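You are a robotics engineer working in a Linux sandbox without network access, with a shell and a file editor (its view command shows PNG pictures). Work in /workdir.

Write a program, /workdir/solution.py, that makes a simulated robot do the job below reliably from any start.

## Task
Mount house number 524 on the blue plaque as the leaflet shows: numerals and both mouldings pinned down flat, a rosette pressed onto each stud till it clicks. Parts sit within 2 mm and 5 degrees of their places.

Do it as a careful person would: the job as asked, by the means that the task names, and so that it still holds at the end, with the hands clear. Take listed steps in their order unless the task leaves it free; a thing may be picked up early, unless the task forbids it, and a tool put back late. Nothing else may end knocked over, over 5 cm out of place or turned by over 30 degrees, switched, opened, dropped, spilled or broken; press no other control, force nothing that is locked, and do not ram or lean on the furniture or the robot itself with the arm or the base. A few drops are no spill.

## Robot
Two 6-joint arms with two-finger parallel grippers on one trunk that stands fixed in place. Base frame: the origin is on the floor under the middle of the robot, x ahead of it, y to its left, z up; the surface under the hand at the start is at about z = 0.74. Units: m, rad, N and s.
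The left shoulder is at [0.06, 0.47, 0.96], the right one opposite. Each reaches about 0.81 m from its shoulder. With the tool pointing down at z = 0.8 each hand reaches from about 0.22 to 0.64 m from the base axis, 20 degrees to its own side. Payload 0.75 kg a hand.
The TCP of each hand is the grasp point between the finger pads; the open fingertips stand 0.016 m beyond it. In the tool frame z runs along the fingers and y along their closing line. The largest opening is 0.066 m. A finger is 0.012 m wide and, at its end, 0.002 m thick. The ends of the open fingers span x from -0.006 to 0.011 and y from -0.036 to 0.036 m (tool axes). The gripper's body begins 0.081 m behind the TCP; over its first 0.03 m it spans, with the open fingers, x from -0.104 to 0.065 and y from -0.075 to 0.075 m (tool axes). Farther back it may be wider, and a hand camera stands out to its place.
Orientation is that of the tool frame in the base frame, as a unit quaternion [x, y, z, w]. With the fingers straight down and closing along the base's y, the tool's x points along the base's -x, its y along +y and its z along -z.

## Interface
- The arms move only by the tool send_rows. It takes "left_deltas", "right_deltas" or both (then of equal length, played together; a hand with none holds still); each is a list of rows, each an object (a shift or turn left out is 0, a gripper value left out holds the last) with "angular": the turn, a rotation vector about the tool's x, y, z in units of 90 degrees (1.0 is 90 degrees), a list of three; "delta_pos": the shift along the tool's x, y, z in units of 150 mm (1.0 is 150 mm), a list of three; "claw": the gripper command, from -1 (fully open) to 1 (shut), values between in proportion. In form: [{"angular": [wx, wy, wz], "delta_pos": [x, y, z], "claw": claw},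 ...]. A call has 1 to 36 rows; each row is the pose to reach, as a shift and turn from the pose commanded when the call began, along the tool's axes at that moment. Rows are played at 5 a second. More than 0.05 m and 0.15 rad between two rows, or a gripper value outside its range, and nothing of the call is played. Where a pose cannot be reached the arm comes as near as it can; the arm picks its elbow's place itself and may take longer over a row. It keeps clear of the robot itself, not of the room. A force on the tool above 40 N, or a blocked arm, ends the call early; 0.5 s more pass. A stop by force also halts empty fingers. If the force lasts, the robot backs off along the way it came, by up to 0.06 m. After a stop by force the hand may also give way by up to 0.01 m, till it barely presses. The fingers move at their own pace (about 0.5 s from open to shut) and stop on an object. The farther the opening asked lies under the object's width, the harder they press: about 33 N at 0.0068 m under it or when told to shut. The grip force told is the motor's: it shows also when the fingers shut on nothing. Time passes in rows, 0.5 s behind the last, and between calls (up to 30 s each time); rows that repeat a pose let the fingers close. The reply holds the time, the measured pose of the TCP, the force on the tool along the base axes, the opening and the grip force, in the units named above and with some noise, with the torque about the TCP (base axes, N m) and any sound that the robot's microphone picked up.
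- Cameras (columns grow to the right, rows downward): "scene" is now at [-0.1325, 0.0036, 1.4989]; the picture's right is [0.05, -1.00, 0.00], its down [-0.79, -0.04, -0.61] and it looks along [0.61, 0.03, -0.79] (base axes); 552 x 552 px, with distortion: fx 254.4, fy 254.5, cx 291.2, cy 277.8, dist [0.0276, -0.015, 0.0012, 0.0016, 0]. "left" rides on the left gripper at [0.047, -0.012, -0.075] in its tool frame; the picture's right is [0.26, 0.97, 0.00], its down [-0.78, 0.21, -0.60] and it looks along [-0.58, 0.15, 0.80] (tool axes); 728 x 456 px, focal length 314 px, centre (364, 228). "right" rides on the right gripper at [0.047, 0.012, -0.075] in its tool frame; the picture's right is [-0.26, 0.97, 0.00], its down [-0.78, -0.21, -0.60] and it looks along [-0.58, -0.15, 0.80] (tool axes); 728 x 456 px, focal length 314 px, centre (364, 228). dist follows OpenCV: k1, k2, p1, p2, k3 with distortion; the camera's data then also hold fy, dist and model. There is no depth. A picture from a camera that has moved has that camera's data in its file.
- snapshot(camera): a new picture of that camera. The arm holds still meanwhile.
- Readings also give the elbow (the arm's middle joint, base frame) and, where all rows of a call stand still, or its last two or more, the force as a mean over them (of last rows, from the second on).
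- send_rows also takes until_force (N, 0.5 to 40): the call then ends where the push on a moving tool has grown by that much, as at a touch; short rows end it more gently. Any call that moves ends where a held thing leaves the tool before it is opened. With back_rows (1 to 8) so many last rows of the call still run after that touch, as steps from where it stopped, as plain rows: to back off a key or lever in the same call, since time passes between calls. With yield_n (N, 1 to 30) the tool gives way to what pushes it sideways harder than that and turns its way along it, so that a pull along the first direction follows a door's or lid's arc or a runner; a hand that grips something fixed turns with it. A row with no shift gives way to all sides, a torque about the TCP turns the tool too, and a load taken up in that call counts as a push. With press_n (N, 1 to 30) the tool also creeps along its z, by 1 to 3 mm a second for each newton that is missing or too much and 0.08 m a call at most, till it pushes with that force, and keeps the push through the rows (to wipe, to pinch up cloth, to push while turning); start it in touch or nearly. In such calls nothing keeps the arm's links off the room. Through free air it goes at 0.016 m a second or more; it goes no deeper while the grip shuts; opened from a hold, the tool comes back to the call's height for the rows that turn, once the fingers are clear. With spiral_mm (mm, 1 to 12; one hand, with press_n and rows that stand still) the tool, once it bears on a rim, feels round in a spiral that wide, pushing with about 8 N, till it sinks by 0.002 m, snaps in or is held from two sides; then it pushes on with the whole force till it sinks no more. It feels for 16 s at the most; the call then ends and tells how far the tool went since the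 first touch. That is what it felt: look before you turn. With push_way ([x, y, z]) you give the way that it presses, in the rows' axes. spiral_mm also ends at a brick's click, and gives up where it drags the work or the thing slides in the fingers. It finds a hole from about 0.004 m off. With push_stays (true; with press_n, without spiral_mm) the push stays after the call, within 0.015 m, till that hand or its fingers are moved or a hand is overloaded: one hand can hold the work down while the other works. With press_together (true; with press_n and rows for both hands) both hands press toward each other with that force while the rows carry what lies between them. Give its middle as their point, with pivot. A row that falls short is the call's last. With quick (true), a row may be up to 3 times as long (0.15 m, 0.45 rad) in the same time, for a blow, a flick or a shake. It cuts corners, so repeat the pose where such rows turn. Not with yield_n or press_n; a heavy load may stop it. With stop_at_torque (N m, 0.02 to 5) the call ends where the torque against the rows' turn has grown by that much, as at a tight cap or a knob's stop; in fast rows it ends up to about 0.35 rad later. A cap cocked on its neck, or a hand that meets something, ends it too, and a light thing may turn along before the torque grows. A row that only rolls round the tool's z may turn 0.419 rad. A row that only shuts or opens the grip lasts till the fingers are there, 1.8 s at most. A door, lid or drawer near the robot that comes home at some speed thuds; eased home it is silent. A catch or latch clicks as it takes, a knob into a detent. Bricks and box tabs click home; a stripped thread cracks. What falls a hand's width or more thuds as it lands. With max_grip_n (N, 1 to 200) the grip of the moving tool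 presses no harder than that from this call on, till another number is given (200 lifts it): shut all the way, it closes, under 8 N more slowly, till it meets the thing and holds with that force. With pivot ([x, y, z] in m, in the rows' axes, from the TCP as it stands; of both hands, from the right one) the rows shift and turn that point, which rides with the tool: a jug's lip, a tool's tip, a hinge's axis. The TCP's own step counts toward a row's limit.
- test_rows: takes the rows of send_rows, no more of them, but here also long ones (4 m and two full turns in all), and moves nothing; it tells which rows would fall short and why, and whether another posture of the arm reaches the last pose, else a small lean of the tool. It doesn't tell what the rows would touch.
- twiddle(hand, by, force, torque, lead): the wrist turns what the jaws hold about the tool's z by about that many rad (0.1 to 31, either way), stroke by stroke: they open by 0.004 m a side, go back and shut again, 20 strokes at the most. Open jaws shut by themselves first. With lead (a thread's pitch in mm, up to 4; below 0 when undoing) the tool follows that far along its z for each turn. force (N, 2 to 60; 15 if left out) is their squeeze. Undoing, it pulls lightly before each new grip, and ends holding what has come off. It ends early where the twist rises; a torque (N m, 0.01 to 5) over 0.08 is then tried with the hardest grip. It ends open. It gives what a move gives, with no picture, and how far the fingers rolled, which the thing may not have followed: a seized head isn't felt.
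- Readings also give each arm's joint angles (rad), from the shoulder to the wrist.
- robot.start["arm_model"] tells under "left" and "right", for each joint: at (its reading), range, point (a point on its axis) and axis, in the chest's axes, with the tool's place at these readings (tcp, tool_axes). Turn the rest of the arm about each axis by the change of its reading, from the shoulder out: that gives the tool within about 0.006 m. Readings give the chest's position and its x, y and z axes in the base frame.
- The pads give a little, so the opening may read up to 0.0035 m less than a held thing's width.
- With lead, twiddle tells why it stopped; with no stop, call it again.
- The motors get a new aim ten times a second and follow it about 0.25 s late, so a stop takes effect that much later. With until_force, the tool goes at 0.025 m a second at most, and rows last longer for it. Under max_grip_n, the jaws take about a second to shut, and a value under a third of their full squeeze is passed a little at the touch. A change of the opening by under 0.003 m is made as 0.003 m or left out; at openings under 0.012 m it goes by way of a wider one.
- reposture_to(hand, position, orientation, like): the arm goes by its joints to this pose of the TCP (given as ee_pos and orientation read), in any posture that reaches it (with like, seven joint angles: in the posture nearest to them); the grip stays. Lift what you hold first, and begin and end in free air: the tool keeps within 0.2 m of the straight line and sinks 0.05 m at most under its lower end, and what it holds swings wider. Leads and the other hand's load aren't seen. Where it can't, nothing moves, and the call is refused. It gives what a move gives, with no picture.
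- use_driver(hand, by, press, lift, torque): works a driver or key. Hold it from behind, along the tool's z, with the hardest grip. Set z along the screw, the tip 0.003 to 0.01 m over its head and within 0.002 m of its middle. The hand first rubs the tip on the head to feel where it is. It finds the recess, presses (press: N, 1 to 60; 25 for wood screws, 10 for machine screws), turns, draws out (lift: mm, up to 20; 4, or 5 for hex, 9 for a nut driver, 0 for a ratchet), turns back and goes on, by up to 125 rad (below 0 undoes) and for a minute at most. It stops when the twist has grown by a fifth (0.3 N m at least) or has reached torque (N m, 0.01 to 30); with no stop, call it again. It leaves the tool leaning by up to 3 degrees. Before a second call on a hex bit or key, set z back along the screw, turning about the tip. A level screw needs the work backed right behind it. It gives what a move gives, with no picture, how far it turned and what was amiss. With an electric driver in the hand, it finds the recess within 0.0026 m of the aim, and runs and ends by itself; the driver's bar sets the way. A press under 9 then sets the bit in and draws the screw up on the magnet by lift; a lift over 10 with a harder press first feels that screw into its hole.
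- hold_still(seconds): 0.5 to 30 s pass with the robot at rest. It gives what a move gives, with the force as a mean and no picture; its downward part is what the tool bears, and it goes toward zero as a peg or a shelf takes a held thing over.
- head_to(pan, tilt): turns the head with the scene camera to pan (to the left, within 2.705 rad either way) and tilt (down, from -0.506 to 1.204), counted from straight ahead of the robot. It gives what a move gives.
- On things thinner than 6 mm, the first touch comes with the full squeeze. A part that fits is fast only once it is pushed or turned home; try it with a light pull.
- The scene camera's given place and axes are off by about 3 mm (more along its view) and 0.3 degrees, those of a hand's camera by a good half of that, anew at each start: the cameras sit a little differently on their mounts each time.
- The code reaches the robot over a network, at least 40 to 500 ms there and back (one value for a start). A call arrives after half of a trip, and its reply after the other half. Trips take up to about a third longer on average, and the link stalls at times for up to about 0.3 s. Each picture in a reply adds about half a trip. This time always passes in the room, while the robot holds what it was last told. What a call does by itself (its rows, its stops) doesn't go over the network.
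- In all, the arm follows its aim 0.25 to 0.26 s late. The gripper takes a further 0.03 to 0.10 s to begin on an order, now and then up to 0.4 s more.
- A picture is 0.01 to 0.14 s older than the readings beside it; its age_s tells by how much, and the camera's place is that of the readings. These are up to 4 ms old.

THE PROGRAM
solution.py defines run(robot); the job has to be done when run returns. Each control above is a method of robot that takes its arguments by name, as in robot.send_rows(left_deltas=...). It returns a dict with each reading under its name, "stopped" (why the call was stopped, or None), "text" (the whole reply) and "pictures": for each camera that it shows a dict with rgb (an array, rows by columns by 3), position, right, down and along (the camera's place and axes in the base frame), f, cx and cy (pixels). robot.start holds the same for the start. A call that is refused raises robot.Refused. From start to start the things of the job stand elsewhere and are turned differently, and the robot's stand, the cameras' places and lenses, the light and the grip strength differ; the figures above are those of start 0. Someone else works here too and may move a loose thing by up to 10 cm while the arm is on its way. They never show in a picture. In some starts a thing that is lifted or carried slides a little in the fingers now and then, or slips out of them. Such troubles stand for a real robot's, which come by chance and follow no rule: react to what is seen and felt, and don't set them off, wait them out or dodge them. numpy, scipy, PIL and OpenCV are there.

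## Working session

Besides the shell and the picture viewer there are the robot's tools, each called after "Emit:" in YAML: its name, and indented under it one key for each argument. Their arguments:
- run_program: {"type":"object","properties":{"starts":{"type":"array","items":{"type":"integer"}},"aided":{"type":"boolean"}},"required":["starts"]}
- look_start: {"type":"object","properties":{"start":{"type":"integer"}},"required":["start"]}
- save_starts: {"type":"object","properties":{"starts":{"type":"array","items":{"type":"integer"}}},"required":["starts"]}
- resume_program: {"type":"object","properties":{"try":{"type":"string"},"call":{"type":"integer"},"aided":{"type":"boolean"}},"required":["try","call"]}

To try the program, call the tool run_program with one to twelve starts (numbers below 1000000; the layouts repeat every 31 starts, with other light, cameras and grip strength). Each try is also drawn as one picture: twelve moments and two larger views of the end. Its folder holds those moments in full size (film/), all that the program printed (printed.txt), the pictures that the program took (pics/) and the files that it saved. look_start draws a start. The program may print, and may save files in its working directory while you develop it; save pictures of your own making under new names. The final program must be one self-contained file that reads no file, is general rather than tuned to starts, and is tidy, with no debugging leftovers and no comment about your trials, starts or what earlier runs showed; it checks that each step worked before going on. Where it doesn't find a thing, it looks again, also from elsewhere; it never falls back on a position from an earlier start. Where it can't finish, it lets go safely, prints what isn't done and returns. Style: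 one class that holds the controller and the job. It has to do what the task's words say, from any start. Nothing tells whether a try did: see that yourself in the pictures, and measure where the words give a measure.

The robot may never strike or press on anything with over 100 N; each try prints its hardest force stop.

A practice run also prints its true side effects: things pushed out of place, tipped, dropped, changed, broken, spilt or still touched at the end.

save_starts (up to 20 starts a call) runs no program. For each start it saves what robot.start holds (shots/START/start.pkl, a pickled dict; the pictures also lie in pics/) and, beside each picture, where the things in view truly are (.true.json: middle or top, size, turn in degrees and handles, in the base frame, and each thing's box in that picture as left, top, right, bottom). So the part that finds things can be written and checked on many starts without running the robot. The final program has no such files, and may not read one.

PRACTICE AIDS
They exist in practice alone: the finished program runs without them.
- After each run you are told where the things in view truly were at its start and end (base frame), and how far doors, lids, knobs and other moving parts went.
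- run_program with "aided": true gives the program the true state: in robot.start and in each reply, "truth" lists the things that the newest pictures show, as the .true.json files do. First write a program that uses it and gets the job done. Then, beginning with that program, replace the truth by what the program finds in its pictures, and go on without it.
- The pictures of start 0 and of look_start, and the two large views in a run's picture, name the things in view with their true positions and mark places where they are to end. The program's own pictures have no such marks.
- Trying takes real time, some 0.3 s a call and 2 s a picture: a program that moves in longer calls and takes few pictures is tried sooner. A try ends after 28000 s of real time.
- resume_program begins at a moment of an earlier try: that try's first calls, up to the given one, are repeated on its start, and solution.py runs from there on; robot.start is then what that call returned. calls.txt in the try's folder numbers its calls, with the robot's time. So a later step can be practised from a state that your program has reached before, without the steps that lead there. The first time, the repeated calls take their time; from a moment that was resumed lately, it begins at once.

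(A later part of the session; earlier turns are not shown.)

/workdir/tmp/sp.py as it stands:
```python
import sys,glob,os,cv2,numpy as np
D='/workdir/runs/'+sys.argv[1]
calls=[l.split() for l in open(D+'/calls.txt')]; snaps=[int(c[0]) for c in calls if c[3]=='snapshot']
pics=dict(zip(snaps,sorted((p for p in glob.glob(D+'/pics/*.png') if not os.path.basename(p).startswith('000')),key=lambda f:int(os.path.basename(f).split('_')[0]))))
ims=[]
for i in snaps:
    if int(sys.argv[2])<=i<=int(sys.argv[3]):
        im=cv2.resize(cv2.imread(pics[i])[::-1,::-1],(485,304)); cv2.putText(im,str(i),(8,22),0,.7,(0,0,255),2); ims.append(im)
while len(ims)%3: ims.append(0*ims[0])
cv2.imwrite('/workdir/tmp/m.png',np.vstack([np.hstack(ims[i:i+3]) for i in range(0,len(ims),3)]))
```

View /workdir/tmp/m2.png

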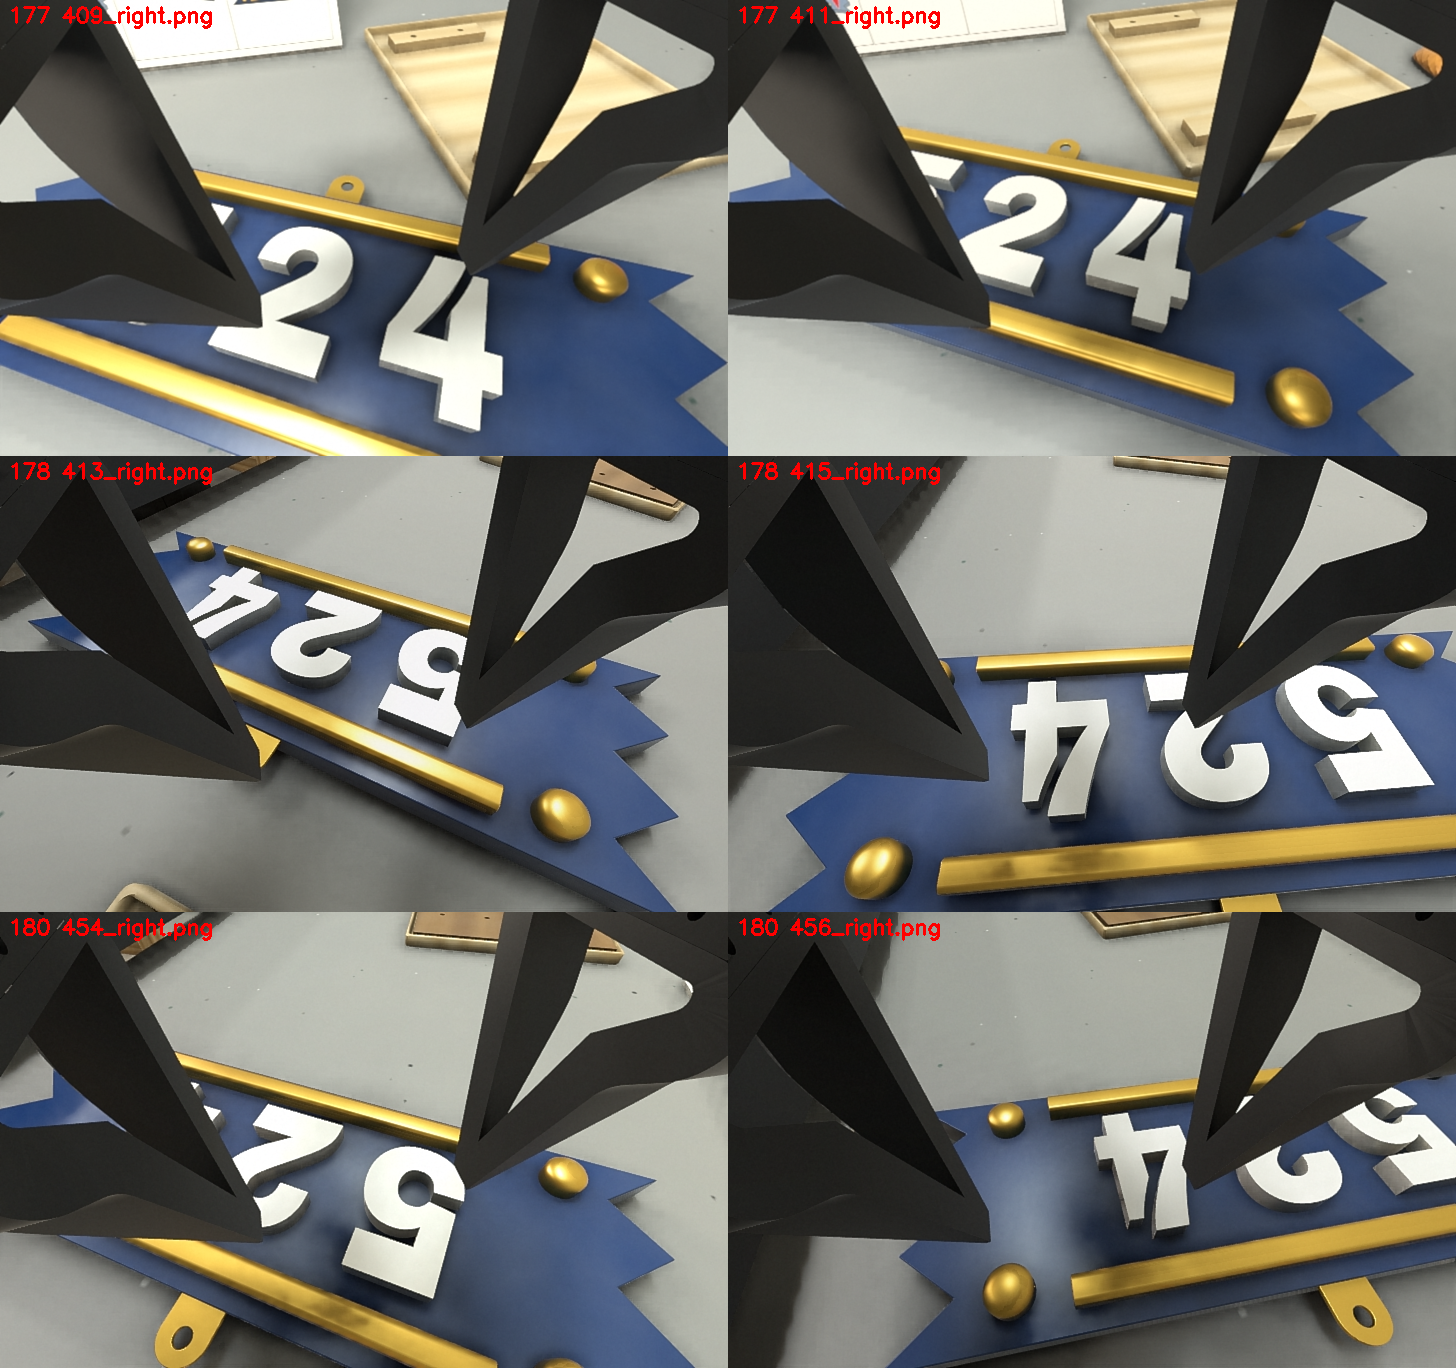

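View /workdir/tmp/m.png

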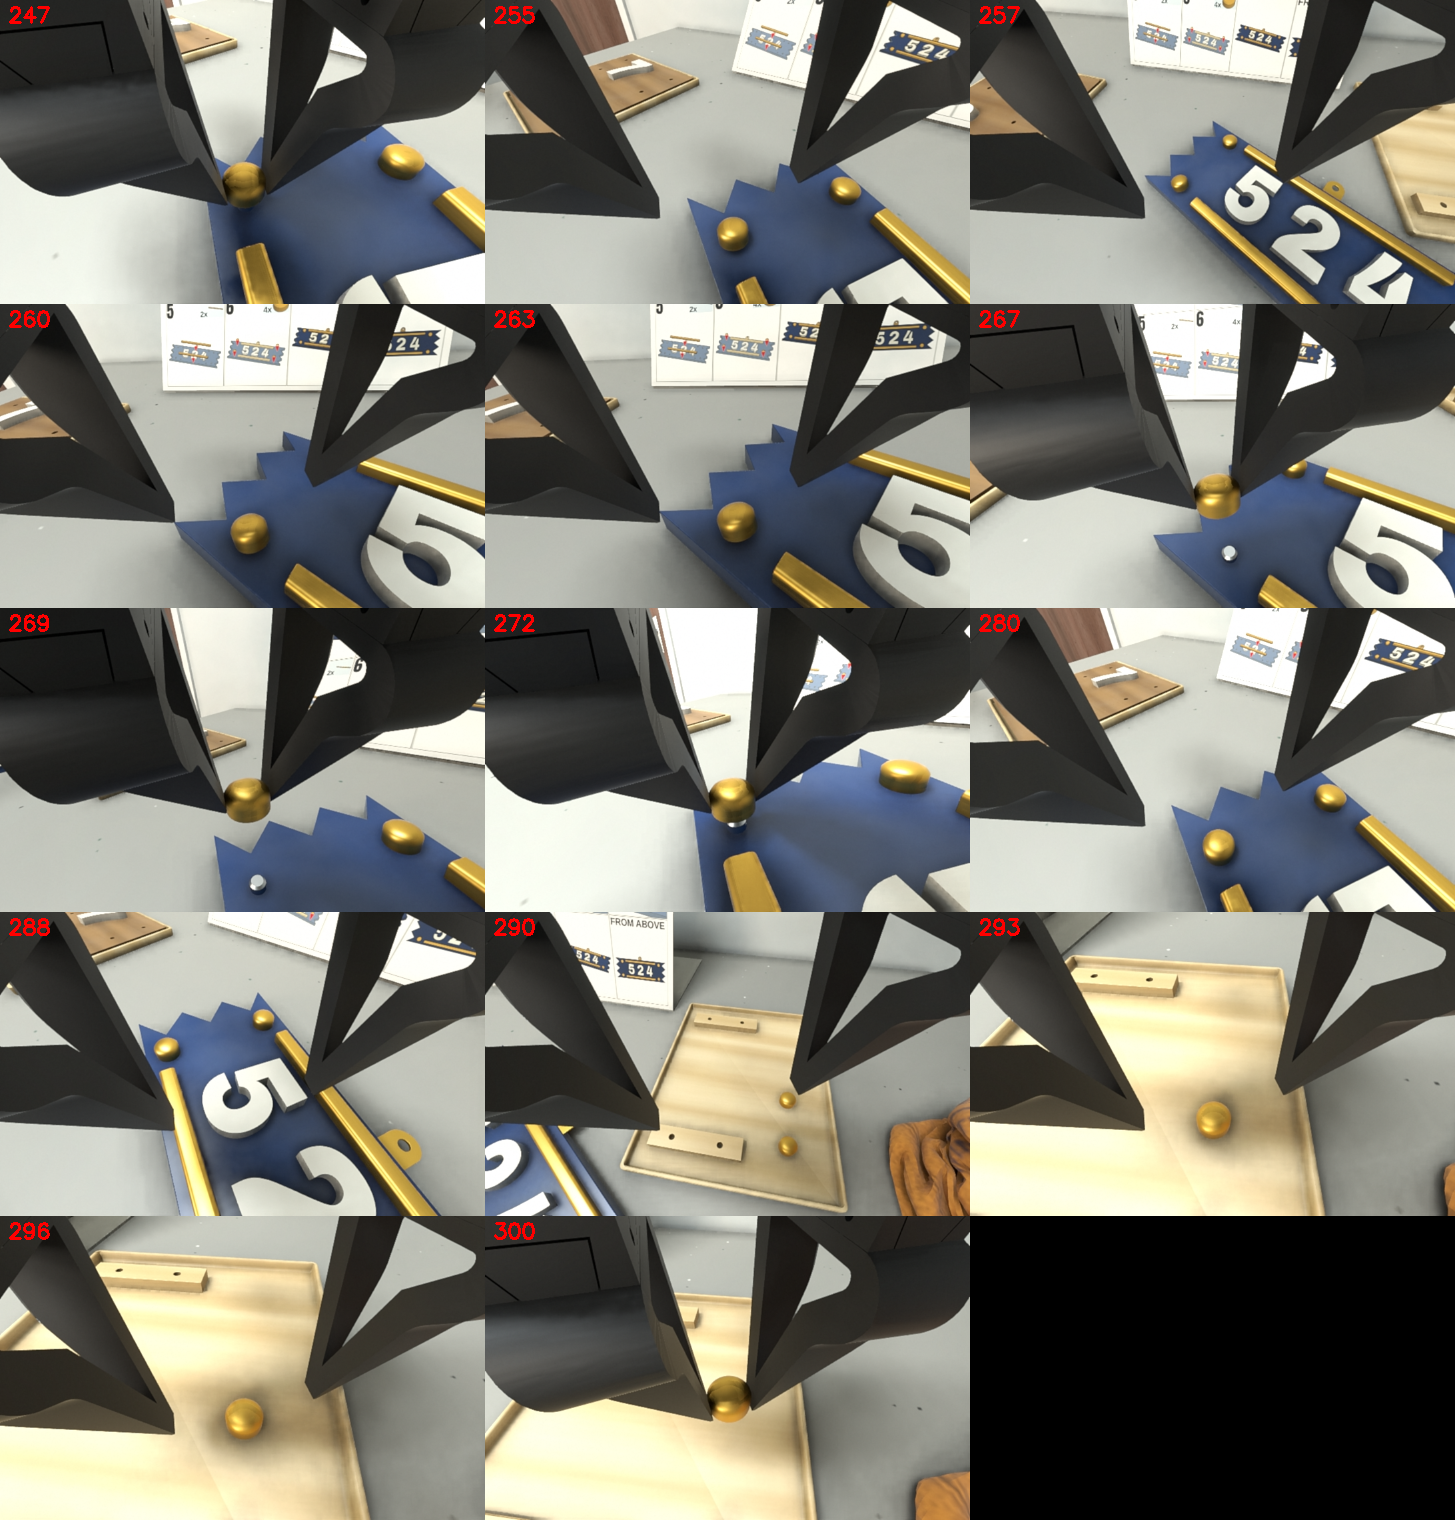

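```bash
cd /workdir; python3 tmp/sp.py 057_start180 392 411; cmp solution.py runs/057_start184/solution.py && echo "solution.py is the tested file"
```

```text
solution.py is the tested file
```

View /workdir/tmp/m.png

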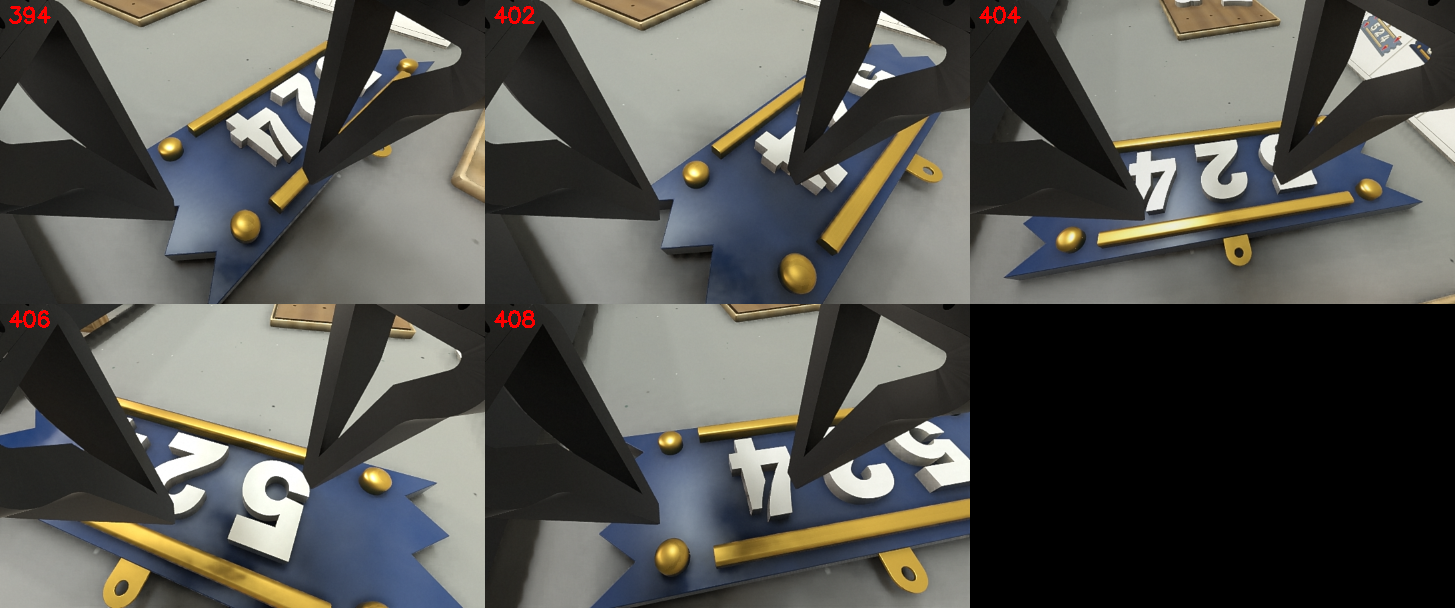

